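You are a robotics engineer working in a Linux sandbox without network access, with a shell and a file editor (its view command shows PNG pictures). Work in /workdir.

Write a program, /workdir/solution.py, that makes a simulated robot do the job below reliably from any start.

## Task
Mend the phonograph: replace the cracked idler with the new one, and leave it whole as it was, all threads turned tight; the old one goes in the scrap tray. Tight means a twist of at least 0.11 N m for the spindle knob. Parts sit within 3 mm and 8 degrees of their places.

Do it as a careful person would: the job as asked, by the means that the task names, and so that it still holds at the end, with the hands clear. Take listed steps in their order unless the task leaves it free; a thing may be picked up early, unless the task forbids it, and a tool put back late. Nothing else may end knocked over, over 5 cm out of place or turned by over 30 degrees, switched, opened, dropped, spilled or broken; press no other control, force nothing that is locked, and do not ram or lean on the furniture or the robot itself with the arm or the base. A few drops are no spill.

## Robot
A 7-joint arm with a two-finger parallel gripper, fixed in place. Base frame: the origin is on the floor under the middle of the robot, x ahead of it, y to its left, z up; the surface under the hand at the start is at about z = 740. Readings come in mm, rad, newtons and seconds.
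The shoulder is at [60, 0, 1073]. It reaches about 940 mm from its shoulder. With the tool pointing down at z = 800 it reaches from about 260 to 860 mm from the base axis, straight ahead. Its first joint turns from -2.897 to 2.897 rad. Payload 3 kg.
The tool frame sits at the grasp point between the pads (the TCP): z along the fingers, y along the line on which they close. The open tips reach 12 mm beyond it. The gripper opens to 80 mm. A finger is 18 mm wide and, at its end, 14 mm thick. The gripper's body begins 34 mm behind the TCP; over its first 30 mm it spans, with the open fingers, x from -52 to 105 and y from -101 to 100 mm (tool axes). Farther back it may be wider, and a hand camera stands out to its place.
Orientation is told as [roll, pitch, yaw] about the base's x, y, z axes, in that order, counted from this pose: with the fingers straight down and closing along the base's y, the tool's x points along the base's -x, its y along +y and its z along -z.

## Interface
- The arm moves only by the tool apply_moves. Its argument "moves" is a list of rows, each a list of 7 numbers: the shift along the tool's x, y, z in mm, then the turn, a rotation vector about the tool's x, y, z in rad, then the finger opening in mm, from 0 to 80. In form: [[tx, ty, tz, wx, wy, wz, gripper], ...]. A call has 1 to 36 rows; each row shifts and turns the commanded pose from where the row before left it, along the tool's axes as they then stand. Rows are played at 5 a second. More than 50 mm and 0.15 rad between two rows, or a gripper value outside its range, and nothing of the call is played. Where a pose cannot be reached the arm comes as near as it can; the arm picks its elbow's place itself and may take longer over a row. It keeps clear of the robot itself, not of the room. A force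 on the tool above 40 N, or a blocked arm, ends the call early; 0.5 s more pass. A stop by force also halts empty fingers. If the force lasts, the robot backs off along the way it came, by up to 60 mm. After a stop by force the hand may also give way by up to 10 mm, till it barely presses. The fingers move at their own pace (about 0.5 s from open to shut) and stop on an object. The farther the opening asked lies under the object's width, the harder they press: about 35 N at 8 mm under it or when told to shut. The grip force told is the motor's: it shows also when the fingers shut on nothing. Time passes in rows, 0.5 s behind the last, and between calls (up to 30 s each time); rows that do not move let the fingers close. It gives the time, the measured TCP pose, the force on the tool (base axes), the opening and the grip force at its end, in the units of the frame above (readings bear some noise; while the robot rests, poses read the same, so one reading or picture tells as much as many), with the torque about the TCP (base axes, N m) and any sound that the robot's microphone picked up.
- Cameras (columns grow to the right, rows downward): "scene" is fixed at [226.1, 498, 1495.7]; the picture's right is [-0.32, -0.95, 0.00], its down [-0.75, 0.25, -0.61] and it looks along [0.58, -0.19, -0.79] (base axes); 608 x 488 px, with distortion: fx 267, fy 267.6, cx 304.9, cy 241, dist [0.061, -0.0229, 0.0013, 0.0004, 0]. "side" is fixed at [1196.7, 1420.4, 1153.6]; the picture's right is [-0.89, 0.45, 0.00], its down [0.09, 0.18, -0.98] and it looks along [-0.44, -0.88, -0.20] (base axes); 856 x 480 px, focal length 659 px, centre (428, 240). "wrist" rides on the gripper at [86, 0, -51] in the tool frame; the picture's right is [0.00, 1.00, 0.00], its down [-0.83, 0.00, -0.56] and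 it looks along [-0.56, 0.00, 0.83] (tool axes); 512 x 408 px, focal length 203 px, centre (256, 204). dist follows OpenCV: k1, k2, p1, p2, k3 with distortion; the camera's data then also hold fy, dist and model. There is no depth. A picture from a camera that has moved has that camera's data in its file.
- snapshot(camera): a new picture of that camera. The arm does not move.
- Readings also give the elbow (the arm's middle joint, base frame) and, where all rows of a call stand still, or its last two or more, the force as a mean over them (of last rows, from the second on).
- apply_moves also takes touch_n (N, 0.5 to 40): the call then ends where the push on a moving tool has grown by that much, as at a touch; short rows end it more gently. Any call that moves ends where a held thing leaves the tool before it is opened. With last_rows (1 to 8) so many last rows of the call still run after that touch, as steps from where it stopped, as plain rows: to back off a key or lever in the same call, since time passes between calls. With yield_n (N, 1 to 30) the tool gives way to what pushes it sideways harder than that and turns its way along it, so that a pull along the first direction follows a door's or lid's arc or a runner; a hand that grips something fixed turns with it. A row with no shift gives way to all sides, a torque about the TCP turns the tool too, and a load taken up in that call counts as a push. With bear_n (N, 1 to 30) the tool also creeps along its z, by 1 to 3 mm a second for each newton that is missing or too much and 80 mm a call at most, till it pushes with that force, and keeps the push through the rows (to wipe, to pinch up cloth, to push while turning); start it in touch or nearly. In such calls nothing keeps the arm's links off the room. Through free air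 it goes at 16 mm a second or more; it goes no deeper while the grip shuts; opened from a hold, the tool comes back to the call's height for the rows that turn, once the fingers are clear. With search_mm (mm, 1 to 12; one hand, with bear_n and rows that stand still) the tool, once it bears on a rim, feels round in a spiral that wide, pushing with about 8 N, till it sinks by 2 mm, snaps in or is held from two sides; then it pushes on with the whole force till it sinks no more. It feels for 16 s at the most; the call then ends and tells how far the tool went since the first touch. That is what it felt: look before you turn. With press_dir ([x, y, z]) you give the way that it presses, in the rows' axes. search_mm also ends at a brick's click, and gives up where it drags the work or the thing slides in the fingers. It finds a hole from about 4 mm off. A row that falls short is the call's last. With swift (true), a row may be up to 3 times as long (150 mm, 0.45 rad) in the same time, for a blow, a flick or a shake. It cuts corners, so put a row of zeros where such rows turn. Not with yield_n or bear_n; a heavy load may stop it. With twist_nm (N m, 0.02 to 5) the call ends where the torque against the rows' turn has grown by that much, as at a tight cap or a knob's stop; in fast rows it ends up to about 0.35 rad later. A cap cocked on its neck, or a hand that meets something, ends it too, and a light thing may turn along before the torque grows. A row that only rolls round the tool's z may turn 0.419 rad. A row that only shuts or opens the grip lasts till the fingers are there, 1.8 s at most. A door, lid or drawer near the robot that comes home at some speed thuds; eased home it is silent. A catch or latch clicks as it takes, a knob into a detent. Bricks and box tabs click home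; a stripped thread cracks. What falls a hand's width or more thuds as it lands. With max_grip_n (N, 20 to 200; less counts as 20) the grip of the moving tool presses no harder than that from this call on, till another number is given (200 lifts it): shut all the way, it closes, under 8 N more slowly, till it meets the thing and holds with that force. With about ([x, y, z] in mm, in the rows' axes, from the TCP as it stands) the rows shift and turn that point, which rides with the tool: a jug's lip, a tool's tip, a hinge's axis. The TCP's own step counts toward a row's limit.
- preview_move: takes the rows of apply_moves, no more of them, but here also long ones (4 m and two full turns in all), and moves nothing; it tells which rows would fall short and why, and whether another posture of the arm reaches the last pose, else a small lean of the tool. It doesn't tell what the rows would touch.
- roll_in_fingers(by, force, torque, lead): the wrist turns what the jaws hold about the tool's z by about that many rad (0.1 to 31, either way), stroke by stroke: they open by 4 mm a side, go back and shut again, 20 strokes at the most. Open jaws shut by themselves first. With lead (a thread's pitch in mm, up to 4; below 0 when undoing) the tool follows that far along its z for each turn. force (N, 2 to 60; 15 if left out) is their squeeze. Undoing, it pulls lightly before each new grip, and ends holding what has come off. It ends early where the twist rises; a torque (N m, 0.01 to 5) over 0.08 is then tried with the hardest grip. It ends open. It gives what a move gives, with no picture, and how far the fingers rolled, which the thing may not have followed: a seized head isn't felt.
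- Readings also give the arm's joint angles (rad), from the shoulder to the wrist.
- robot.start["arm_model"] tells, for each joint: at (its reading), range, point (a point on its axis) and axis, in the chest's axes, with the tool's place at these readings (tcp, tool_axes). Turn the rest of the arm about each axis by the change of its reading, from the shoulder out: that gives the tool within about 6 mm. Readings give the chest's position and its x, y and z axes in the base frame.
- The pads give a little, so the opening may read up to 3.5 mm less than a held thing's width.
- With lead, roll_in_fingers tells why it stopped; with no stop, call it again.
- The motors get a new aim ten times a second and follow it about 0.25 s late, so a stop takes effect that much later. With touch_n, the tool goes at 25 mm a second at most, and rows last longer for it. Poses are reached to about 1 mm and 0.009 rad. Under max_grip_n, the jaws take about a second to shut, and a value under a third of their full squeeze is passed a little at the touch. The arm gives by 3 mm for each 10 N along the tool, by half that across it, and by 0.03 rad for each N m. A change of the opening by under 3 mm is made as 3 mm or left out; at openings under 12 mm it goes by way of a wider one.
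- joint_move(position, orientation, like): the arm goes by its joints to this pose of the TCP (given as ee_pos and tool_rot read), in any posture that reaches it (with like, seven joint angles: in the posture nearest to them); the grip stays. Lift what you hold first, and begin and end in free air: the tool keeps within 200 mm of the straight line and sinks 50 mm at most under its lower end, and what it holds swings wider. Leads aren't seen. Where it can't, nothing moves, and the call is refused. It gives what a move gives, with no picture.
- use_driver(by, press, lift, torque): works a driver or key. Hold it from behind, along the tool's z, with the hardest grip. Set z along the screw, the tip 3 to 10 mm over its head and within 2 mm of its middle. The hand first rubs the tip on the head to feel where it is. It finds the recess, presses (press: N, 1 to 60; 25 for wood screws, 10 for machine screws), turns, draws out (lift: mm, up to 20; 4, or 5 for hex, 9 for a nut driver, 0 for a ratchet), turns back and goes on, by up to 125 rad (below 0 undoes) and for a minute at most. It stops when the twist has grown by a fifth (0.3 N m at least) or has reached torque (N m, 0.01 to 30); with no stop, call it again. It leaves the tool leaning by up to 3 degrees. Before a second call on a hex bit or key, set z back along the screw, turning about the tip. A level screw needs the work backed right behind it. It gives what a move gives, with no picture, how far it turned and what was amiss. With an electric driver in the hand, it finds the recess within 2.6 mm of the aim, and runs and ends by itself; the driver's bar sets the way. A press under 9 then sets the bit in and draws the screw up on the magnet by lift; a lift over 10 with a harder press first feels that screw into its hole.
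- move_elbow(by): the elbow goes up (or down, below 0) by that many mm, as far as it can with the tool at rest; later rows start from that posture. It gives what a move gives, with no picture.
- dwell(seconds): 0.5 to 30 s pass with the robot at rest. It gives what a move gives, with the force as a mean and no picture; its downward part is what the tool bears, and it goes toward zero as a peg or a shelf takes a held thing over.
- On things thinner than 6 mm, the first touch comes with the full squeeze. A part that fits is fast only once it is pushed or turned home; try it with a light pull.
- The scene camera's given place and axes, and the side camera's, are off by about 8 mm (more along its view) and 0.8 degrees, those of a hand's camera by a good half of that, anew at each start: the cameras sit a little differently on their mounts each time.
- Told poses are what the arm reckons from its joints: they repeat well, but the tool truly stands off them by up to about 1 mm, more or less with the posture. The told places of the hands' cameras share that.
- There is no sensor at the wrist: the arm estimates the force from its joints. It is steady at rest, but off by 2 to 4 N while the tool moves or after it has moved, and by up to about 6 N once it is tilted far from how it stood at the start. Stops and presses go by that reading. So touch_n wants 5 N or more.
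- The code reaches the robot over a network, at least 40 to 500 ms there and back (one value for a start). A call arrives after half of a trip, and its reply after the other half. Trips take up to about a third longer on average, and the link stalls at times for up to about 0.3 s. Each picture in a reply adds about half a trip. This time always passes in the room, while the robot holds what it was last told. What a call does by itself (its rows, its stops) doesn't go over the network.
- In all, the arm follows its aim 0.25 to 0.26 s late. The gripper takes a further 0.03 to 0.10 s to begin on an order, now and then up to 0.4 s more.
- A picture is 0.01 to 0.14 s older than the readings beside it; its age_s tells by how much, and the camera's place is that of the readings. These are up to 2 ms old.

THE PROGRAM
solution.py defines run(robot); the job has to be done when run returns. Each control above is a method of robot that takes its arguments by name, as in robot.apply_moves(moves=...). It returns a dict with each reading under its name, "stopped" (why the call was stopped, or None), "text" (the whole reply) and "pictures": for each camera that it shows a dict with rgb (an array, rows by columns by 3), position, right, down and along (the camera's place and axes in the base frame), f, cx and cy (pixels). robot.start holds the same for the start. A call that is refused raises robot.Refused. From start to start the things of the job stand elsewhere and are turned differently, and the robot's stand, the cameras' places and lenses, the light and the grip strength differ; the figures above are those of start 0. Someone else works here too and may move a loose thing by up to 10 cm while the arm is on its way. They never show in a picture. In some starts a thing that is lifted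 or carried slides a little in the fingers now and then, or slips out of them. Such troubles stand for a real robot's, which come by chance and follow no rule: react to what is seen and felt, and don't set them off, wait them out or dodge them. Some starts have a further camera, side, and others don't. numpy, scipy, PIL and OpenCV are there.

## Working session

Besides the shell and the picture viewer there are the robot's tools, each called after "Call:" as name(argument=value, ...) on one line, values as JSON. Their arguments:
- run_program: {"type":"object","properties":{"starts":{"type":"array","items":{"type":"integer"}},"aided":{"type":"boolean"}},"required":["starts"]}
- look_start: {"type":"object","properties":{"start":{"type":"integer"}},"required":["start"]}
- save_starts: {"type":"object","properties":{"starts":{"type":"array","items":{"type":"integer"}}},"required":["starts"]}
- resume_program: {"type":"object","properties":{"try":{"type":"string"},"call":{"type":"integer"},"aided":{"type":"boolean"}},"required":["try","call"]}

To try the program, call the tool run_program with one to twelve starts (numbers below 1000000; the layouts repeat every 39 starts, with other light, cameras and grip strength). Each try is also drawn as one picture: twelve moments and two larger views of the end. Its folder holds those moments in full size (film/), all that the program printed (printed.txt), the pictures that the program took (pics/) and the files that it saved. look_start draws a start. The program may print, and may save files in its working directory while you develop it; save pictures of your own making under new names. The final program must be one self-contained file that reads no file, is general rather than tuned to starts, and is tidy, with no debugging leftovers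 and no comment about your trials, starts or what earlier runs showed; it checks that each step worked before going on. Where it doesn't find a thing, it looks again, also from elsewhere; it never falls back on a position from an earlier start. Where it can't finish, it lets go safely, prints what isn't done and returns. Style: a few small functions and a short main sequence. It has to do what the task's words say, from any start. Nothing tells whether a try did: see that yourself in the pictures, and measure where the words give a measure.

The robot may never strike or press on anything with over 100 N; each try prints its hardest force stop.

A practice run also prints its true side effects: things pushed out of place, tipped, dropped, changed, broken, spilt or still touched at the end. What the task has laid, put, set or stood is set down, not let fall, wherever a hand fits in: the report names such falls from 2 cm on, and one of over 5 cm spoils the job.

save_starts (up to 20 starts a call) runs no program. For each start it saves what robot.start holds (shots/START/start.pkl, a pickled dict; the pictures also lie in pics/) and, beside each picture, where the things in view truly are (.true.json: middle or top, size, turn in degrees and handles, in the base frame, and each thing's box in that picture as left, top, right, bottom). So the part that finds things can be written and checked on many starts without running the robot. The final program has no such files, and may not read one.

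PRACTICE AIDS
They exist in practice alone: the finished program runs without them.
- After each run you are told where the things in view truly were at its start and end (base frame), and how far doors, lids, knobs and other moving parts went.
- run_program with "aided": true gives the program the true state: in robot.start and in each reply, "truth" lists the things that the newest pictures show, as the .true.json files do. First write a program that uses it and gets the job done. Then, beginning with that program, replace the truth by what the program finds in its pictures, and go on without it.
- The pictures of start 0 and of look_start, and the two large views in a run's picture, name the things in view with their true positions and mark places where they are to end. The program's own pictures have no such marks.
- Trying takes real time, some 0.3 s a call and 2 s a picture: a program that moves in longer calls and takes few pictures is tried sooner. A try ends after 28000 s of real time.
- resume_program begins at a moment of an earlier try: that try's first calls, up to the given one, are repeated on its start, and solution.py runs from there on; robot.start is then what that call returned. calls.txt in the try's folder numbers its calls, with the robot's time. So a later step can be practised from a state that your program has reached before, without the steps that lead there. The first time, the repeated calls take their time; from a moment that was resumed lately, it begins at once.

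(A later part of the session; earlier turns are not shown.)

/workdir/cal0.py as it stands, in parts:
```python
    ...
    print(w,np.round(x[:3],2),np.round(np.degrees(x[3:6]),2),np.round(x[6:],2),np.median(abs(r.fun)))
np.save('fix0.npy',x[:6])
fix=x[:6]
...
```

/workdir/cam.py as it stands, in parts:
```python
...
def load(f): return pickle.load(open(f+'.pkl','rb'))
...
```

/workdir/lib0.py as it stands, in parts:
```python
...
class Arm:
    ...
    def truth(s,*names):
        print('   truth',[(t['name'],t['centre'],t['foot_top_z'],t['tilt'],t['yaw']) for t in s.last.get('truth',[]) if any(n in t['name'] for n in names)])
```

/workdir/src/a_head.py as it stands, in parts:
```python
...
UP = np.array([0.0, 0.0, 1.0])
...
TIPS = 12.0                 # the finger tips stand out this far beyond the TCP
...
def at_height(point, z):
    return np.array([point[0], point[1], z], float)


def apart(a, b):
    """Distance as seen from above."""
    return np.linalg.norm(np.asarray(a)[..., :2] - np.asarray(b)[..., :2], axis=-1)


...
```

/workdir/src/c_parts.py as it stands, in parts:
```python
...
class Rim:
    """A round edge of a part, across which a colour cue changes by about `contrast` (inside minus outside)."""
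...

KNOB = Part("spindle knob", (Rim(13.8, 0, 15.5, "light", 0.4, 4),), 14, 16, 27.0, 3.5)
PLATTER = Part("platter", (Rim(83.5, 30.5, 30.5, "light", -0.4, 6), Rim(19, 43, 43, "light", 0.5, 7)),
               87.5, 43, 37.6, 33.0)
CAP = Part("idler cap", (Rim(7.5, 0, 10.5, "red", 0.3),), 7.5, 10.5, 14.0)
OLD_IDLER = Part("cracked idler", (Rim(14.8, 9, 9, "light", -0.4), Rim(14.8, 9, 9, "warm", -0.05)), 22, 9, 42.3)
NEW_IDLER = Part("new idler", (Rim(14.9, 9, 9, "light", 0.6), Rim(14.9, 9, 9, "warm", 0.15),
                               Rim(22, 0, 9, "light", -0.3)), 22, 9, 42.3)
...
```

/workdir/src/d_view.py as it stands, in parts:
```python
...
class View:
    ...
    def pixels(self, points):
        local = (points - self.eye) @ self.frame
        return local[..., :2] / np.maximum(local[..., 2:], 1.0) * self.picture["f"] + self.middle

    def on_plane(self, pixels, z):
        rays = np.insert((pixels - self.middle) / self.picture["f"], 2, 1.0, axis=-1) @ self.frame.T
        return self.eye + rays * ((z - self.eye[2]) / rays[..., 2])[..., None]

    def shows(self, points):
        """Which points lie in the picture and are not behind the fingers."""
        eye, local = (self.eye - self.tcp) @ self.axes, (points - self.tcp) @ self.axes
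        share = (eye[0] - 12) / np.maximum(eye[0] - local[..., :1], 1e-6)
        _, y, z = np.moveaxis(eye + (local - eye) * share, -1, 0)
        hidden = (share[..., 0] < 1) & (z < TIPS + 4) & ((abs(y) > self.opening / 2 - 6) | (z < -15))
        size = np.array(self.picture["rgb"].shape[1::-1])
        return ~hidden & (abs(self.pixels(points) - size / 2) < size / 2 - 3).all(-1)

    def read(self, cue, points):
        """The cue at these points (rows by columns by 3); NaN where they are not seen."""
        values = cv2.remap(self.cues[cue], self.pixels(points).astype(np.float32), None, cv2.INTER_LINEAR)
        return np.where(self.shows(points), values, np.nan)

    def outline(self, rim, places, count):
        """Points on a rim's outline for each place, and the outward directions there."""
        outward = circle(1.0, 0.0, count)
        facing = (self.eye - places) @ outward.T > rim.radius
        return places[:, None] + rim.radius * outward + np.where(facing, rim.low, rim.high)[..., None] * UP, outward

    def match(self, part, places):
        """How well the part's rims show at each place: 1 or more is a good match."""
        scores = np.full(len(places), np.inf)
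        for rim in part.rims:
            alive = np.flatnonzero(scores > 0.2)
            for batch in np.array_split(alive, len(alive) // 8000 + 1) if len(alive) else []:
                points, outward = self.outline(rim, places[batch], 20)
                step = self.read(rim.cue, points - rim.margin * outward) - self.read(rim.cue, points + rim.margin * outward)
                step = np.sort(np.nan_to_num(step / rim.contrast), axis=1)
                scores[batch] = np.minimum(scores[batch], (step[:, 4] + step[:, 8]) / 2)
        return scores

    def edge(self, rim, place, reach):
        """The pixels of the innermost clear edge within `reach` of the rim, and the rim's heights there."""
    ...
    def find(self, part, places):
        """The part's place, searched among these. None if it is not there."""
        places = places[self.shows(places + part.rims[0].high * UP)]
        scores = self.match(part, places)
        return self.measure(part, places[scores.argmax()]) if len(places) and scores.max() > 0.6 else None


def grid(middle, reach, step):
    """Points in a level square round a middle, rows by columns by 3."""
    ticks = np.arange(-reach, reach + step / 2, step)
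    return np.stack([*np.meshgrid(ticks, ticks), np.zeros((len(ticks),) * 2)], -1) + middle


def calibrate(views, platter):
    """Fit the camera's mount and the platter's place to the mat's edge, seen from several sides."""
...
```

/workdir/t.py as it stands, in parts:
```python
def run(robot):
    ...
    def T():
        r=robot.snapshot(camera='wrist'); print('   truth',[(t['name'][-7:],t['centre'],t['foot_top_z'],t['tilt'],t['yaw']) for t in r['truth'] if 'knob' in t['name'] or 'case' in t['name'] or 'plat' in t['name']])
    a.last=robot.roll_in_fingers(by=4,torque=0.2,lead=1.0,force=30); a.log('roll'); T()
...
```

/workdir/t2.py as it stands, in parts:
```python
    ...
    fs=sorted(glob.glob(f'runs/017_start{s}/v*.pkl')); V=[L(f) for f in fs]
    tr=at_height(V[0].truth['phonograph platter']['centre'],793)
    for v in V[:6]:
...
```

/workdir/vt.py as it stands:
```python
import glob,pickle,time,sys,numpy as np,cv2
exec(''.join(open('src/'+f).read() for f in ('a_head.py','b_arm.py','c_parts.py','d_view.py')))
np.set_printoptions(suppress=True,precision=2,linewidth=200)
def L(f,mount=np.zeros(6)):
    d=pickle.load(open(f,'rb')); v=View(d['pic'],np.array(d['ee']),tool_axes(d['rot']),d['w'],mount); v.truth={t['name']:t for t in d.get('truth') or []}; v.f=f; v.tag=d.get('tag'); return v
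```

View /tmp/m2.png

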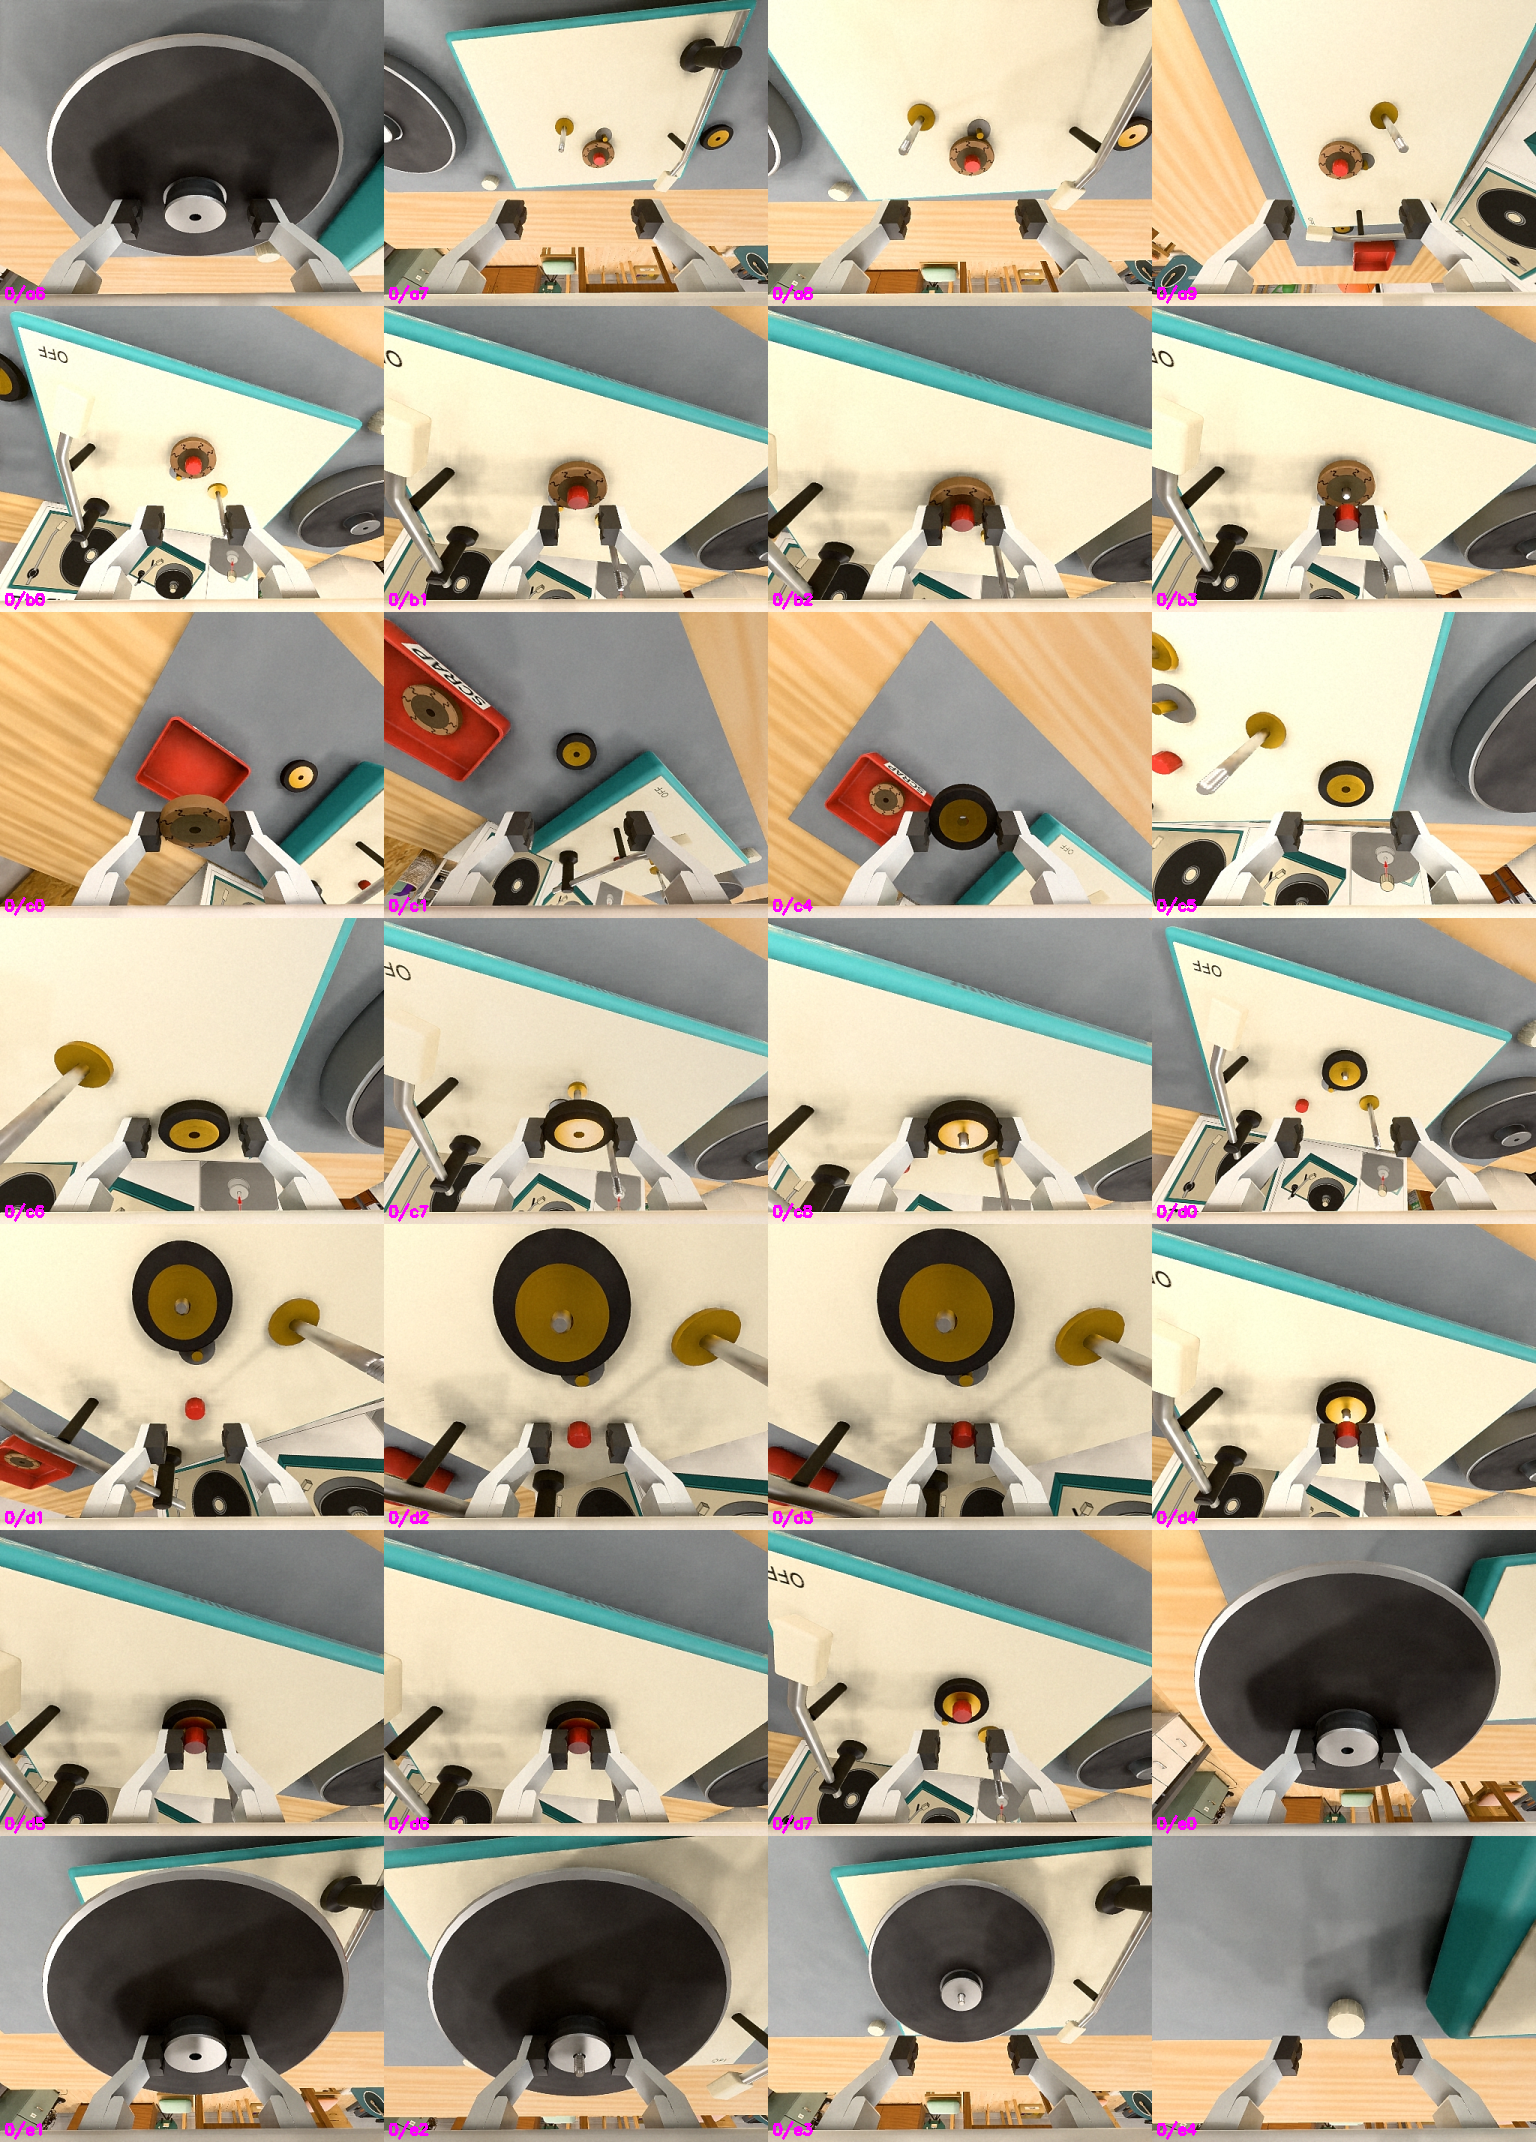

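```bash
cd /workdir; cat > t3.py <<'E'
exec(open('vt.py').read())
V=[L(f) for f in ['runs/011_start0/e3.pkl']]
print(np.load('fix0.npy'))
import json
fs=sorted(glob.glob('runs/006_start0/a[6-9].pkl')+glob.glob('runs/007_start0/b?.pkl')+glob.glob('runs/008_start0/c[01].pkl')+glob.glob('runs/009_start0/c[4-8].pkl')+glob.glob('runs/010_start0/d?.pkl')+glob.glob('runs/011_start0/e?.pkl'))
m=np.load('fix0.npy')
names={}
for f in fs:
    v=L(f,m); o=[]
    for n,t in v.truth.items(): names[n]=1
    for n,p in (('spindle knob',KNOB),('phonograph platter',PLATTER),('idler cap',CAP),('cracked idler',OLD_IDLER),('new idler',NEW_IDLER)):
        if n in v.truth:
            t=v.truth[n]; c=at_height(t['centre'],t['foot_top_z'][0]); G=grid(c,60,2).reshape(-1,3)
            G=G[v.shows(G+p.rims[0].high*UP)]
            if not len(G): continue
            s=v.match(p,G); q=v.find(p,G)
            o.append(f"{n[:7]} z{c[2]:.0f} d{np.linalg.norm(c-v.eye):.0f} s{s.max():.2f}@{apart(G[s.argmax()],c):.0f} {None if q is None else (q-c)[:2].round(1)}")
    print(f[5:8],f[-6:-4],' | '.join(o))
print(names)
E
python t3.py
```

```text
[ 1.05  3.45  2.37  0.   -0.02  0.03]
006 a6 spindle z749 d249 s0.01@83 None | phonogr z749 d126 s0.00@85 None
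006 a7 spindle z749 d352 s0.15@4 None | phonogr z749 d353 s0.05@52 None | idler c z802 d208 s0.82@0 None | cracked z793 d215 s0.19@12 None | new idl z749 d336 s1.80@4 [ 4.9 -2.9]
006 a8 spindle z749 d314 s0.06@56 None | phonogr z749 d334 s0.00@78 None | idler c z802 d147 s0.92@2 [-1.   1.5] | cracked z793 d154 s0.20@61 None | new idl z749 d280 s0.35@7 None
006 a9 idler c z802 d149 s1.23@2 [-0.9  1.1] | cracked z793 d156 s0.20@12 None | new idl z749 d335 s0.10@6 None
007 b0 spindle z749 d283 s0.21@57 None | phonogr z749 d378 s0.00@70 None | idler c z802 d143 s0.99@3 [-0.7  1.3] | cracked z793 d150 s0.20@11 None | new idl z749 d252 s0.12@58 None
007 b1 spindle z749 d262 s0.00@71 None | idler c z802 d114 s0.58@4 None | cracked z793 d121 s0.20@21 None | new idl z749 d228 s0.01@44 None
007 b2 spindle z749 d254 s0.00@70 None | idler c z802 d104 s0.31@2 None | cracked z793 d109 s0.18@15 None | new idl z749 d219 s0.02@69 None
007 b3 spindle z749 d263 s0.01@69 None | idler c z820 d104 s0.18@30 None | cracked z793 d122 s0.28@2 None | new idl z749 d229 s0.01@67 None
007 b4 idler c z798 d103 s0.07@71 None | cracked z793 d91 s1.11@4 [-2.9 -1.1] | new idl z749 d178 s0.12@71 None
007 b5 idler c z789 d126 s1.29@2 [-1.1  1. ] | cracked z793 d109 s1.13@4 [-2.7 -0.9] | new idl z749 d194 s0.03@40 None
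007 b6 spindle z749 d263 s0.01@77 None | cracked z793 d123 s0.95@2 [-1.3  1.8] | new idl z749 d230 s0.01@47 None
007 b7 spindle z749 d250 s0.00@79 None | idler c z789 d158 s0.07@56 None | cracked z793 d103 s0.29@2 None | new idl z749 d214 s0.01@74 None
007 b8 spindle z749 d263 s0.00@74 None | cracked z821 d103 s0.17@23 None | new idl z749 d230 s0.01@45 None
007 b9 cracked z849 d105 s0.26@59 None | new idl z749 d222 s2.42@4 [-4.2 -0.4]
008 c0 cracked z847 d109 s0.24@9 None | new idl z749 d245 s0.81@6 [-5.9  2.7]
008 c1 idler c z789 d280 s0.01@69 None | cracked z753 d201 s0.20@58 None | new idl z749 d172 s1.94@2 [-0.8  1.4]
009 c4 cracked z753 d228 s0.19@78 None | new idl z849 d107 s0.11@4 None
009 c5 phonogr z749 d241 s0.00@61 None | idler c z789 d171 s0.75@4 None | new idl z789 d126 s1.84@0 [-0.4  0.9]
009 c6 idler c z789 d155 s0.03@46 None | new idl z789 d103 s2.31@0 [-0.6  1. ]
009 c7 spindle z749 d264 s0.01@64 None | idler c z789 d173 s0.14@50 None | new idl z822 d104 s0.20@4 None
009 c8 spindle z749 d251 s0.00@76 None | idler c z789 d158 s0.05@57 None | new idl z793 d104 s0.20@3 None
010 d0 spindle z749 d284 s0.17@58 None | phonogr z749 d378 s0.00@70 None | idler c z789 d194 s0.07@59 None | new idl z793 d152 s2.14@0 [-0.7  1.9]
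010 d1 idler c z789 d118 s1.60@2 None | new idl z793 d82 s1.80@4 [-2.5 -0.3]
010 d2 idler c z789 d103 s1.52@0 None | new idl z793 d61 s1.83@4 [-2.9 -0.2]
010 d3 idler c z789 d104 s0.08@73 None | new idl z793 d61 s1.85@4 [-2.9 -0.3]
010 d4 spindle z749 d261 s0.00@72 None | idler c z816 d104 s0.15@27 None | new idl z793 d120 s0.01@52 None
010 d5 spindle z749 d256 s0.00@81 None | idler c z804 d104 s0.21@24 None | new idl z793 d112 s0.02@60 None
010 d6 spindle z749 d255 s0.00@71 None | idler c z802 d105 s0.18@22 None | new idl z793 d111 s0.01@64 None
010 d7 spindle z749 d267 s0.01@55 None | idler c z802 d120 s0.94@3 [-1.8  1.1] | new idl z793 d128 s1.84@3 [-0.3  1.6]
010 d8 spindle z749 d299 s0.18@54 None | phonogr z749 d209 s1.48@4 [-2.3  0.7] | new idl z793 d344 s0.00@62 None
010 d9 spindle z749 d256 s0.03@61 None | phonogr z749 d139 s0.73@6 [-1.7  1.2]
011 e0 spindle z749 d309 s0.12@60 None | phonogr z862 d124 s0.00@85 None | idler c z802 d347 s0.00@63 None | new idl z793 d351 s0.00@65 None
011 e1 spindle z749 d336 s0.08@71 None | phonogr z862 d124 s0.00@85 None | idler c z802 d200 s0.11@37 None | new idl z793 d207 s0.17@50 None
011 e2 phonogr z792 d125 s0.00@85 None | idler c z802 d154 s0.04@75 None | new idl z793 d158 s0.19@66 None
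011 e3 spindle z749 d331 s0.06@58 None | phonogr z793 d174 s2.18@7 [-1.8  1.1] | idler c z802 d194 s0.05@68 None | new idl z793 d200 s0.17@35 None
011 e4 spindle z749 d123 s0.59@0 None
011 e5 spindle z876 d106 s1.51@30 [-32.6   1. ] | phonogr z793 d169 s1.06@6 [-1.7  1.3] | idler c z802 d189 s0.07@68 None | new idl z793 d195 s0.14@63 None
011 e6 spindle z845 d106 s0.42@20 None | phonogr z793 d144 s0.01@6 None | idler c z802 d168 s0.08@46 None | new idl z793 d174 s0.17@61 None
{'phonograph case': 1, 'new idler': 1, 'phonograph platter': 1, 'idler cap': 1, 'spindle knob': 1, 'cracked idler': 1, 'scrap tray': 1, 'project board': 1, 'phonograph leaflet': 1}
```

```bash
cd /workdir; python - <<'E'
exec(open('vt.py').read())
for f in sorted(glob.glob('runs/00[4-6]_start0/a?.pkl')):
    v=L(f); print(f, v.tcp, Rotation.from_matrix(v.axes@np.diag([-1,1,-1.])).as_euler('xyz'), v.truth.get('phonograph platter',{}).get('centre'), v.opening)
E
ls runs/00[1-4]_start0 | head -60; cat cal0.py | head -40
```

```text
runs/003_start0:
calls.txt
film
film.png
i0.pkl
i0.png
i1.pkl
i1.png
k0.pkl
k0.png
k1.pkl
k1.png
leaf0.pkl
leaf0.png
leaf1.pkl
leaf1.png
leaf2.pkl
leaf2.png
leaf3.pkl
leaf3.png
leaf4.pkl
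leaf4.png
pics
printed.txt
solution.py

runs/004_start0:
calls.txt
film
film.png
k0.pkl
k0.png
k10.pkl
k10.png
k11.pkl
k11.png
k12.pkl
k12.png
pics
printed.txt
solution.py
from cam import *
fs=['runs/003_start0/k0','runs/003_start0/k1','runs/004_start0/k0','runs/004_start0/k10','runs/004_start0/k11','runs/004_start0/k12','runs/006_start0/a0','runs/006_start0/a3','runs/005_start0/a2','runs/005_start0/a8']
P=[load(f)['pic'] for f in fs]
Z=823.
x=np.array([0,0,0,0,0,0,628,243,84.])
for w in (14,8,4,3,2.5):
    E=[]
    for p in P:
        c=Cam(p,x[:6]); g=np.log(c.rgb.astype(np.float32).mean(2)+10)*60
        if w>5:
            m=(cv2.GaussianBlur(c.rgb.mean(2).astype(np.float32),(0,0),1)>95).astype(np.float32)*100; g=m
        E.append(edges(c,[*x[6:8],Z],x[8],w,1,chan=g))
    def res(x):
        o=[]
        for p,e in zip(P,E):
            c=Cam(p,x[:6]); q=c.onz(e,Z); o.append((np.linalg.norm(q[:,:2]-x[6:8],axis=1)-x[8]))
        return np.concatenate(o+[x[:3]/5,x[3:6]/0.008])
    r=least_squares(res,x,loss='soft_l1',f_scale=w/8,x_scale=[1,1,1,.01,.01,.01,1,1,1]); x=r.x
    print(w,np.round(x[:3],2),np.round(np.degrees(x[3:6]),2),np.round(x[6:],2),np.median(abs(r.fun)))
np.save('fix0.npy',x[:6])
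fix=x[:6]
def C(f): return Cam(load('runs/'+f)['pic'],fix)
def fit(c,c0,r0,sign=0,ws=(5,3,2),fz=True,fr=False):
    y=np.array([*c0,r0],float)
    for w in ws:
        e=edges(c,y[:3],y[3],w,sign)
        def r2(y):
            q=c.onz(e,c0[2] if fz else y[2]); return np.linalg.norm(q[:,:2]-y[:2],axis=1)-(r0 if fr else y[3])
        r=least_squares(r2,y,loss='cauchy',f_scale=.3); y=r.x
    return np.round(y,2),round(np.median(abs(r.fun)),2)
print('knob',fit(C('003_start0/k0'),[628,243.5,852],14,-1),fit(C('003_start0/k1'),[628,243.5,852],14,-1))
print('hub',fit(C('006_start0/a3'),[628,243.5,836],19,-1),fit(C('005_start0/a2'),[628,243.5,836],19,-1))
print('idler hub',fit(C('003_start0/i0'),[667,485,758],14,-1),fit(C('003_start0/i1'),[667,485,758],14,-1))
print('old hub',fit(C('006_start0/a8'),[667,288,802],14,1),fit(C('006_start0/a9'),[667,288,802],14,1))
print('collar',fit(C('006_start0/a8'),[628,243.5,793],12,1),fit(C('006_start0/a9'),[628,243.5,793],12,1))
a8,a9=C('006_start0/a8'),C('006_start0/a9')
print('shaft',tri([a8,a9],[(160+738/6-.5,120+366/6-.5),(205+(1442-960)/6-.5,120+622/6-.5)]))
print('spindle tip',tri([a8,a9],[(160+122/6-.5,120+492/6-.5),(205+(1748-960)/6-.5,120+472/6-.5)]))
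print('cap',tri([a8,a9],[(160+676/6-.5,120+614/6-.5),(205+(1238-960)/6-.5,120+650/6-.5)]))
# overlay of guessed tonearmTraceback (most recent call last):
  File "<stdin>", line 3, in <module>
  File "<string>", line 5, in L
KeyError: 'w'
```

```bash
cd /workdir; sed -i "s/d\['w'\]/d.get('w',80)/" vt.py; cat cam.py | head -20; python - <<'E'
exec(open('vt.py').read())
fs=['runs/003_start0/k0','runs/003_start0/k1','runs/004_start0/k0','runs/004_start0/k10','runs/004_start0/k11','runs/004_start0/k12','runs/006_start0/a0','runs/006_start0/a3','runs/005_start0/a2','runs/005_start0/a8']
V=[L(f+'.pkl') for f in fs]
for v in V: print(v.f,v.tcp,Rotation.from_matrix(v.axes@np.diag([-1,1,-1.])).as_euler('xyz'),v.opening,v.truth.get('phonograph platter',{}).get('centre'))
m,c=calibrate(V[:8],np.array([628,243.5,793])); print(m[:3],np.degrees(m[3:]),c, np.degrees(np.load('fix0.npy')[3:]))
np.save('m0.npy',m)
E
```

```text
import numpy as np,cv2,pickle,json
from scipy.spatial.transform import Rotation as Rot
from scipy.optimize import least_squares
from scipy.ndimage import map_coordinates
class Cam:
    def __init__(s,pic,fix=np.zeros(6)):
        s.pic=pic; s.rgb=pic['rgb']; A=np.array([pic['right'],pic['down'],pic['along']],float).T
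        U,_,V=np.linalg.svd(A); A=U@V
        s.p=np.array(pic['position'])+A@fix[:3]; s.A=A@Rot.from_rotvec(fix[3:]).as_matrix()
        s.f=pic['f']; s.c=np.array([pic['cx'],pic['cy']])-0.5
    def px(s,P):
        q=(np.asarray(P,float)-s.p)@s.A; return q[...,:2]/q[...,2:]*s.f+s.c
    def ray(s,uv):
        n=(np.asarray(uv,float)-s.c)/s.f; return np.concatenate([n,np.ones_like(n[...,:1])],-1)@s.A.T
    def onz(s,uv,z):
        d=s.ray(uv); return s.p+d*((z-s.p[2])/d[...,2:])
def ring(c,r,n=120,a0=0,a1=2*np.pi):
    a=np.linspace(a0,a1,n,endpoint=False); return np.array(c,float)+r*np.stack([np.cos(a),np.sin(a),0*a],1)
def edges(cam,c,r,w=6,sign=1,n=120,chan=None,first=False):
    g=cv2.GaussianBlur((cam.rgb.astype(np.float32).mean(2) if chan is None else chan),(0,0),0.7)
runs/003_start0/k0.pkl [627.9 243.1 979.2] [ 0. -0.  0.] 80 [628.0, 243.0, 814.0]
runs/003_start0/k1.pkl [627.6 243.2 880.5] [0. 0. 0.] 80 [628.0, 243.0, 814.0]
runs/004_start0/k0.pkl [628.1 242.4 849.4] [-0.01 -0.    0.01] 80 [628.0, 243.0, 814.0]
runs/004_start0/k10.pkl [627.2 244.5 855.9] [-0.    0.    2.44] 80 [628.0, 243.0, 814.0]
runs/004_start0/k11.pkl [627.6 244.6 861.5] [-0.   -0.01 -1.92] 80 [628.0, 243.0, 814.0]
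runs/004_start0/k12.pkl [627.4 244.3 869.6] [ 0.01 -0.01 -1.92] 80 [628.0, 243.0, 814.0]
runs/006_start0/a0.pkl [628.3 244.  910. ] [0.   0.01 0.  ] 26.7 [628.0, 243.0, 814.0]
runs/006_start0/a3.pkl [628.1 243.2 859.3] [-0. -0. -0.] 59.7 [628.0, 243.0, 814.0]
runs/005_start0/a2.pkl [613.9 284.8 906.3] [ 0.03 -0.04 -1.5 ] 80 [628.0, 243.0, 814.0]
runs/005_start0/a8.pkl [606.3 305.  953.1] [ 0.03 -0.03 -1.4 ] 80 [628.0, 243.0, 814.0]
[-3.14  2.62  2.87] [-0.37  0.44  0.17] [627.44 244.5  793.  ] [ 0.13 -1.21  2.  ]
```

```bash
cd /workdir; python - <<'E'
s=open('src/d_view.py').read()
a=s.index("    def shows"); b=s.index("    def read")
s=s[:a]+'''    def shows(self, points):
        """Which points lie in the picture and are not behind the hand."""
        size = np.array(self.picture["rgb"].shape[1::-1])
        seen = (abs(self.pixels(points) - size / 2) < size / 2 - 3).all(-1)
        eye, local = (self.eye - self.tcp) @ self.axes, (points - self.tcp) @ self.axes
        for face in (9, -9):
            share = (eye[0] - face) / np.maximum(eye[0] - local[..., :1], 1e-6)
            _, y, z = np.moveaxis(eye + (local - eye) * share, -1, 0)
            depth = abs(y) - self.opening / 2
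            finger = (z < TIPS + 2) & (depth > -2) & (depth < np.interp(z, [-20, -3], [29, 16]))
            seen &= (share[..., 0] > 1) | ~(finger | (z < -25))
        return seen

'''+s[b:]
s=s.replace('''                step = np.sort(np.nan_to_num(step / rim.contrast), axis=1)
                scores[batch] = np.minimum(scores[batch], (step[:, 4] + step[:, 8]) / 2)
''','''                seen = np.isfinite(step).sum(1)
                weaker = np.take_along_axis(np.sort(step / rim.contrast), np.outer(seen, [1, 2]) // 5, axis=1)
                scores[batch] = np.minimum(scores[batch], np.where(seen > 12, weaker.mean(1), 0))
''')
open('src/d_view.py','w').write(s)
E
sed -i "s/m=np.load('fix0.npy')/m=np.load('m0.npy')/; /^print(np.load/d; /^print(names)/d" t3.py
sed -i 's/            o.append(f"/            if v.shows(c+p.height*UP) and np.linalg.norm(c-v.eye)<(260 if p is not PLATTER else 400): o.append(f"/' t3.py; python t3.py
```

```text
006 a6 phonogr z749 d126 s1.52@4 [-1.3  1.4]
006 a7 idler c z802 d208 s0.80@2 None | cracked z793 d215 s0.20@29 None
006 a8 idler c z802 d147 s0.93@2 [-0.8  1.8] | cracked z793 d154 s0.20@20 None
006 a9 idler c z802 d148 s1.22@2 [-1.3  1.8] | cracked z793 d156 s0.19@22 None
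007 b0 phonogr z749 d380 s1.31@3 [0.8 3.1] | idler c z802 d143 s0.98@2 [-1.   1.2] | cracked z793 d150 s0.20@18 None
007 b1 idler c z802 d114 s0.90@3 [-1.8  1. ] | cracked z793 d120 s0.20@6 None
007 b2 idler c z802 d103 s0.69@0 [-1.6  1.4] | cracked z793 d109 s0.20@17 None
007 b3 idler c z820 d103 s0.16@33 None | cracked z793 d122 s0.76@4 [-1.3  1.4]
007 b4 idler c z798 d103 s0.15@63 None | cracked z793 d93 s1.13@2 [-1.7  2.2]
007 b5 idler c z789 d125 s1.27@3 [-1.3  1.1] | cracked z793 d110 s1.12@2 [-1.7  2.1]
007 b6 cracked z793 d122 s0.90@2 [-1.5  1.9]
007 b7 cracked z793 d103 s0.32@4 None
007 b8 cracked z821 d103 s0.18@10 None
007 b9 cracked z849 d105 s0.91@50 [ 35.9 -34. ] | new idl z749 d224 s2.12@0 [-0.4  1.2]
008 c0 cracked z847 d109 s0.24@78 None | new idl z749 d247 s0.79@6 [-1.   1.6]
008 c1 cracked z753 d198 s0.19@57 None | new idl z749 d172 s1.94@2 [-1.2  0.6]
009 c4 cracked z753 d226 s0.20@61 None | new idl z849 d107 s1.70@2 [-1.3  0.9]
009 c5 new idl z789 d125 s1.87@0 [-0.6  1. ]
009 c6 new idl z789 d103 s2.30@0 [-0.5  1.4]
009 c7 new idl z822 d104 s0.19@6 None
009 c8 new idl z793 d104 s0.17@4 None
010 d0 phonogr z749 d381 s0.20@69 None | idler c z789 d193 s1.46@2 None | new idl z793 d151 s2.16@3 [-1.1  1.6]
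010 d1 idler c z789 d118 s1.62@2 None | new idl z793 d81 s1.76@4 [-1.2  2.6]
010 d2 idler c z789 d103 s1.55@0 None | new idl z793 d60 s1.82@4 [-1.3  2.6]
010 d3 idler c z789 d103 s0.05@59 None | new idl z793 d60 s1.82@4 [-1.3  2.6]
010 d4 idler c z816 d104 s0.17@28 None | new idl z793 d120 s0.44@4 None
010 d5 idler c z804 d104 s0.62@13 [10.1  6.9] | new idl z793 d112 s0.04@57 None
010 d6 idler c z802 d105 s0.65@7 None | new idl z793 d110 s0.03@61 None
010 d7 idler c z802 d120 s0.94@3 [-2.   1.1] | new idl z793 d127 s1.76@3 [-0.5  1.7]
010 d8 phonogr z749 d208 s1.52@4 [-1.   1.1]
010 d9 phonogr z749 d138 s1.65@3 [-1.6  1.3]
011 e0 phonogr z862 d124 s2.19@3 [-1.   1.4]
011 e1 phonogr z862 d123 s2.15@3 None | idler c z802 d200 s0.13@39 None | new idl z793 d207 s0.17@47 None
011 e2 phonogr z792 d125 s2.23@2 [0.2 1.5]
011 e3 phonogr z793 d174 s2.26@6 [-0.9  1.4] | idler c z802 d194 s0.05@71 None | new idl z793 d200 s0.19@33 None
011 e4 spindle z749 d123 s0.57@0 None
011 e5 spindle z876 d106 s1.32@28 None | phonogr z793 d169 s2.21@6 [-1.   1.5] | idler c z802 d190 s0.06@69 None | new idl z793 d196 s0.16@61 None
011 e6 spindle z845 d106 s0.89@20 [-17.3   0.3] | phonogr z793 d143 s1.37@7 [-1.3  1.7] | new idl z793 d174 s0.16@20 None
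```

```bash
cd /workdir; cat > t4.py <<'E'
exec(open('vt.py').read())
m=np.load('m0.npy')
def steps(f,name,rims,off=(-1.1,1.5,0),m=m):
    v=L(f,m); t=v.truth[name]; c=at_height(t['centre'],t['foot_top_z'][0])+off
    print(f,name)
    for r,lo,hi,mg in rims:
        pts,out=v.outline(Rim(r,lo,hi,'',1),c[None],40)
        o=[]
        for cue in v.cues:
            s=(v.read(cue,pts-mg*out)-v.read(cue,pts+mg*out))[0]; s=s[np.isfinite(s)]
            o.append(f"{cue} {np.percentile(s,[10,30,50,70,90])}")
        print('   ',r,len(s),' '.join(o))
    # rectified crop
    G=grid(c+[0,0,rims[0][2]],35,.25); im=cv2.remap(v.picture['rgb'],v.pixels(G).astype(np.float32),None,cv2.INTER_CUBIC)[:,:,::-1]
    return im
if __name__=='__main__':
  I=[]
  for f in ('008_start0/c1','009_start0/c4','007_start0/b6','007_start0/b7'): I.append(steps('runs/'+f+'.pkl','cracked idler',[(14.8,9,9,3),(22,0,9,3)]))
  for f in ('009_start0/c7','009_start0/c8','010_start0/d4','008_start0/c0'): I.append(steps('runs/'+f+'.pkl','new idler',[(14.9,9,9,3),(22,0,9,3)]))
  for f in ('010_start0/d0','010_start0/d1','010_start0/d2'): I.append(steps('runs/'+f+'.pkl','idler cap',[(7.5,0,10.5,3)]))
  for f in ('011_start0/e4','011_start0/e3','006_start0/a8'): I.append(steps('runs/'+f+'.pkl','spindle knob',[(13.8,0,15.5,4),(13,16,16,3)]))
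  I.append(I[0]*0)
  cv2.imwrite('/tmp/m.png',np.vstack([np.hstack(I[i:i+5]) for i in range(0,15,5)]))
E
python t4.py
```

```text
runs/008_start0/c1.pkl cracked idler
    14.8 40 light [-0.66 -0.64 -0.61 -0.55 -0.35] red [-0.04 -0.03 -0.02 -0.01 -0.01] warm [-0.02  0.    0.01  0.03  0.05]
    22 40 light [-0.52 -0.15  0.03  0.21  0.45] red [-0.39 -0.35 -0.31 -0.21 -0.14] warm [-0.39 -0.34 -0.2  -0.11  0.04]
runs/009_start0/c4.pkl cracked idler
    14.8 40 light [-0.64 -0.61 -0.59 -0.55 -0.23] red [-0.05 -0.03 -0.03 -0.02 -0.01] warm [-0.06 -0.01  0.    0.02  0.03]
    22 40 light [-0.12  0.07  0.23  0.32  0.48] red [-0.38 -0.35 -0.34 -0.31 -0.27] warm [-0.39 -0.34 -0.31 -0.24 -0.11]
runs/007_start0/b6.pkl cracked idler
    14.8 40 light [-0.51 -0.45 -0.41 -0.36 -0.07] red [-0.1  -0.07 -0.07 -0.06 -0.06] warm [-0.13 -0.09 -0.07 -0.06 -0.04]
    22 40 light [-0.68 -0.6  -0.55 -0.51 -0.44] red [0.11 0.11 0.13 0.13 0.14] warm [0.23 0.25 0.28 0.33 0.36]
runs/007_start0/b7.pkl cracked idler
    14.8 40 light [-0.4  -0.23 -0.14 -0.1   0.37] red [-0.11 -0.09 -0.08 -0.08 -0.07] warm [-0.18 -0.15 -0.14 -0.12 -0.06]
    22 40 light [-0.9  -0.64 -0.45 -0.4  -0.3 ] red [0.1  0.12 0.13 0.14 0.14] warm [0.19 0.27 0.31 0.36 0.39]
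runs/009_start0/c7.pkl new idler
    14.9 40 light [1.22 1.4  1.46 1.58 1.76] red [-0.1  -0.05 -0.04 -0.01  0.02] warm [-0.26 -0.13 -0.11 -0.02  0.14]
    22 27 light [-1.59 -1.54 -1.25 -0.93 -0.72] red [0.01 0.02 0.05 0.08 0.09] warm [0.05 0.08 0.18 0.27 0.29]
runs/009_start0/c8.pkl new idler
    14.9 40 light [1.35 1.55 1.62 1.75 1.91] red [-0.06 -0.05 -0.04 -0.02  0.01] warm [-0.15 -0.1  -0.    0.06  0.2 ]
    22 27 light [-1.45 -1.34 -1.22 -1.05 -0.83] red [0.   0.04 0.05 0.07 0.08] warm [-0.03  0.07  0.23  0.24  0.27]
runs/010_start0/d4.pkl new idler
    14.9 29 light [0.19 1.76 1.83 1.92 1.98] red [-0.13 -0.08 -0.04 -0.    0.02] warm [-0.1   0.04  0.22  0.37  0.4 ]
    22 27 light [-1.83 -1.75 -1.71 -1.66 -0.04] red [-0.    0.07  0.08  0.09  0.11] warm [0.03 0.17 0.24 0.27 0.29]
runs/008_start0/c0.pkl new idler
    14.9 40 light [1.33 1.38 1.42 1.45 1.54] red [-0.04 -0.02 -0.01  0.04  0.07] warm [0.02 0.06 0.19 0.4  0.5 ]
    22 40 light [-1.93 -1.67 -0.8  -0.6  -0.57] red [0.08 0.1  0.11 0.18 0.22] warm [0.13 0.17 0.18 0.25 0.29]
runs/010_start0/d0.pkl idler cap
    7.5 29 light [-0.83 -0.76 -0.69 -0.45 -0.41] red [0.32 0.35 0.43 0.47 0.48] warm [0.35 0.44 0.49 0.57 0.6 ]
runs/010_start0/d1.pkl idler cap
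    7.5 40 light [-0.78 -0.7  -0.52 -0.43 -0.36] red [0.49 0.5  0.51 0.53 0.54] warm [0.55 0.57 0.6  0.6  0.63]
runs/010_start0/d2.pkl idler cap
    7.5 40 light [-0.78 -0.7  -0.61 -0.51 -0.44] red [0.42 0.47 0.49 0.5  0.52] warm [0.46 0.51 0.57 0.63 0.65]
runs/011_start0/e4.pkl spindle knob
    13.8 40 light [0.06 0.13 0.27 0.38 0.43] red [-0.06  0.02  0.03  0.03  0.04] warm [-0.12  0.08  0.09  0.12  0.13]
    13 40 light [0.08 0.39 0.41 0.46 0.56] red [-0.05 -0.01  0.01  0.03  0.03] warm [-0.1  -0.03  0.05  0.08  0.09]
runs/011_start0/e3.pkl spindle knob
    13.8 40 light [-0.09 -0.05  0.08  0.26  0.3 ] red [-0.05 -0.    0.    0.03  0.04] warm [-0.1   0.02  0.04  0.12  0.12]
    13 40 light [0.11 0.18 0.24 0.27 0.37] red [-0.04 -0.02 -0.   -0.    0.  ] warm [-0.08 -0.04 -0.01  0.02  0.03]
runs/006_start0/a8.pkl spindle knob
    13.8 40 light [-0.18  0.09  0.11  0.15  0.21] red [-0.04 -0.    0.    0.02  0.03] warm [-0.08  0.01  0.03  0.09  0.11]
    13 40 light [0.01 0.07 0.14 0.18 0.32] red [-0.03 -0.01 -0.   -0.    0.  ] warm [-0.07 -0.03 -0.    0.01  0.03]
```

View /tmp/m.png

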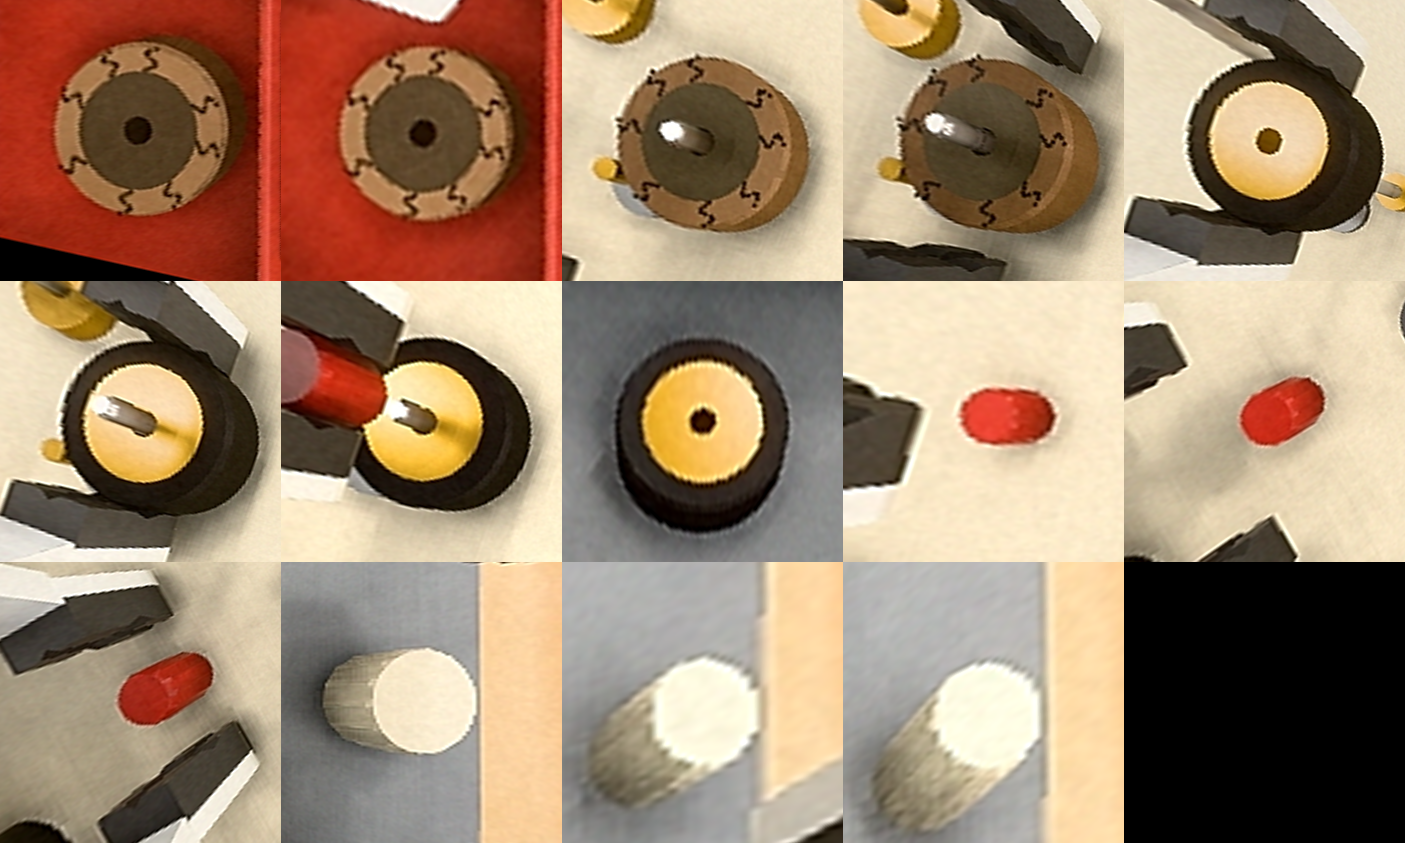

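```bash
cd /workdir; python - <<'E'
exec(open('vt.py').read())
m=np.load('m0.npy')
for f in ('010_start0/d1','010_start0/d2','007_start0/b5','007_start0/b1','010_start0/d7','006_start0/a9'):
  v=L('runs/'+f+'.pkl',m); t=v.truth['idler cap']; c=at_height(t['centre'],t['foot_top_z'][0])+[-1.1,1.5,0]
  for rim in (Rim(7.5,0,10.5,'red',.3),Rim(7.3,0,11,'red',.3),Rim(7.3,0,10,'red',.3),Rim(7.3,0,9,'red',.3)):
    place=c
    for reach in (3,2):
        px,h=v.edge(rim,place,reach); P=v.on_plane(px,place[2]+h)
        fit=least_squares(lambda w: np.append(apart(P,w)-w[2],w[2]-rim.radius),[*place[:2],rim.radius],loss='cauchy',f_scale=.3); place=at_height(fit.x,c[2])
    print(f,t['foot_top_z'],rim.high,len(px),fit.x-[*c[:2],0],(abs(fit.fun)<.8).sum(),np.median(abs(fit.fun)).round(2))
E
```

```text
010_start0/d1 [789.0, 799.0] 10.5 88 [ 0.26 -0.37  6.07] 87 0.1
010_start0/d1 [789.0, 799.0] 11 89 [ 0.55 -0.5   5.85] 89 0.14
010_start0/d1 [789.0, 799.0] 10 90 [ 0.01 -0.22  6.29] 90 0.1
010_start0/d1 [789.0, 799.0] 9 90 [-0.5   0.03  6.73] 87 0.12
010_start0/d2 [789.0, 799.0] 10.5 85 [ 0.66 -0.56  5.99] 84 0.11
010_start0/d2 [789.0, 799.0] 11 66 [ 1.07 -0.7   5.74] 64 0.16
010_start0/d2 [789.0, 799.0] 10 90 [ 0.25 -0.37  6.26] 89 0.13
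010_start0/d2 [789.0, 799.0] 9 90 [-0.44 -0.04  6.9 ] 85 0.14
007_start0/b5 [789.0, 799.0] 10.5 90 [-0.2  -0.45  6.26] 88 0.16
007_start0/b5 [789.0, 799.0] 11 90 [ 0.06 -0.32  6.05] 90 0.16
007_start0/b5 [789.0, 799.0] 10 90 [-0.44 -0.55  6.43] 89 0.16
007_start0/b5 [789.0, 799.0] 9 90 [-0.96 -0.8   6.8 ] 91 0.13
007_start0/b1 [802.0, 813.0] 10.5 90 [-0.74 -0.66  6.86] 88 0.26
007_start0/b1 [802.0, 813.0] 11 90 [-0.44 -0.35  6.52] 74 0.38
007_start0/b1 [802.0, 813.0] 10 90 [-1.06 -0.64  7.11] 75 0.28
007_start0/b1 [802.0, 813.0] 9 90 [-1.64 -0.86  7.54] 75 0.29
010_start0/d7 [802.0, 813.0] 10.5 90 [-0.96 -0.37  7.03] 90 0.21
010_start0/d7 [802.0, 813.0] 11 90 [-0.62 -0.22  6.85] 89 0.21
010_start0/d7 [802.0, 813.0] 10 90 [-1.26 -0.46  7.21] 87 0.17
010_start0/d7 [802.0, 813.0] 9 89 [-1.84 -0.63  7.65] 85 0.21
006_start0/a9 [802.0, 813.0] 10.5 90 [-0.21  0.3   6.53] 82 0.25
006_start0/a9 [802.0, 813.0] 11 90 [-0.05  0.08  6.3 ] 82 0.28
006_start0/a9 [802.0, 813.0] 10 90 [-0.22  0.55  6.63] 75 0.28
006_start0/a9 [802.0, 813.0] 9 90 [-0.18  1.39  6.69] 74 0.34
```

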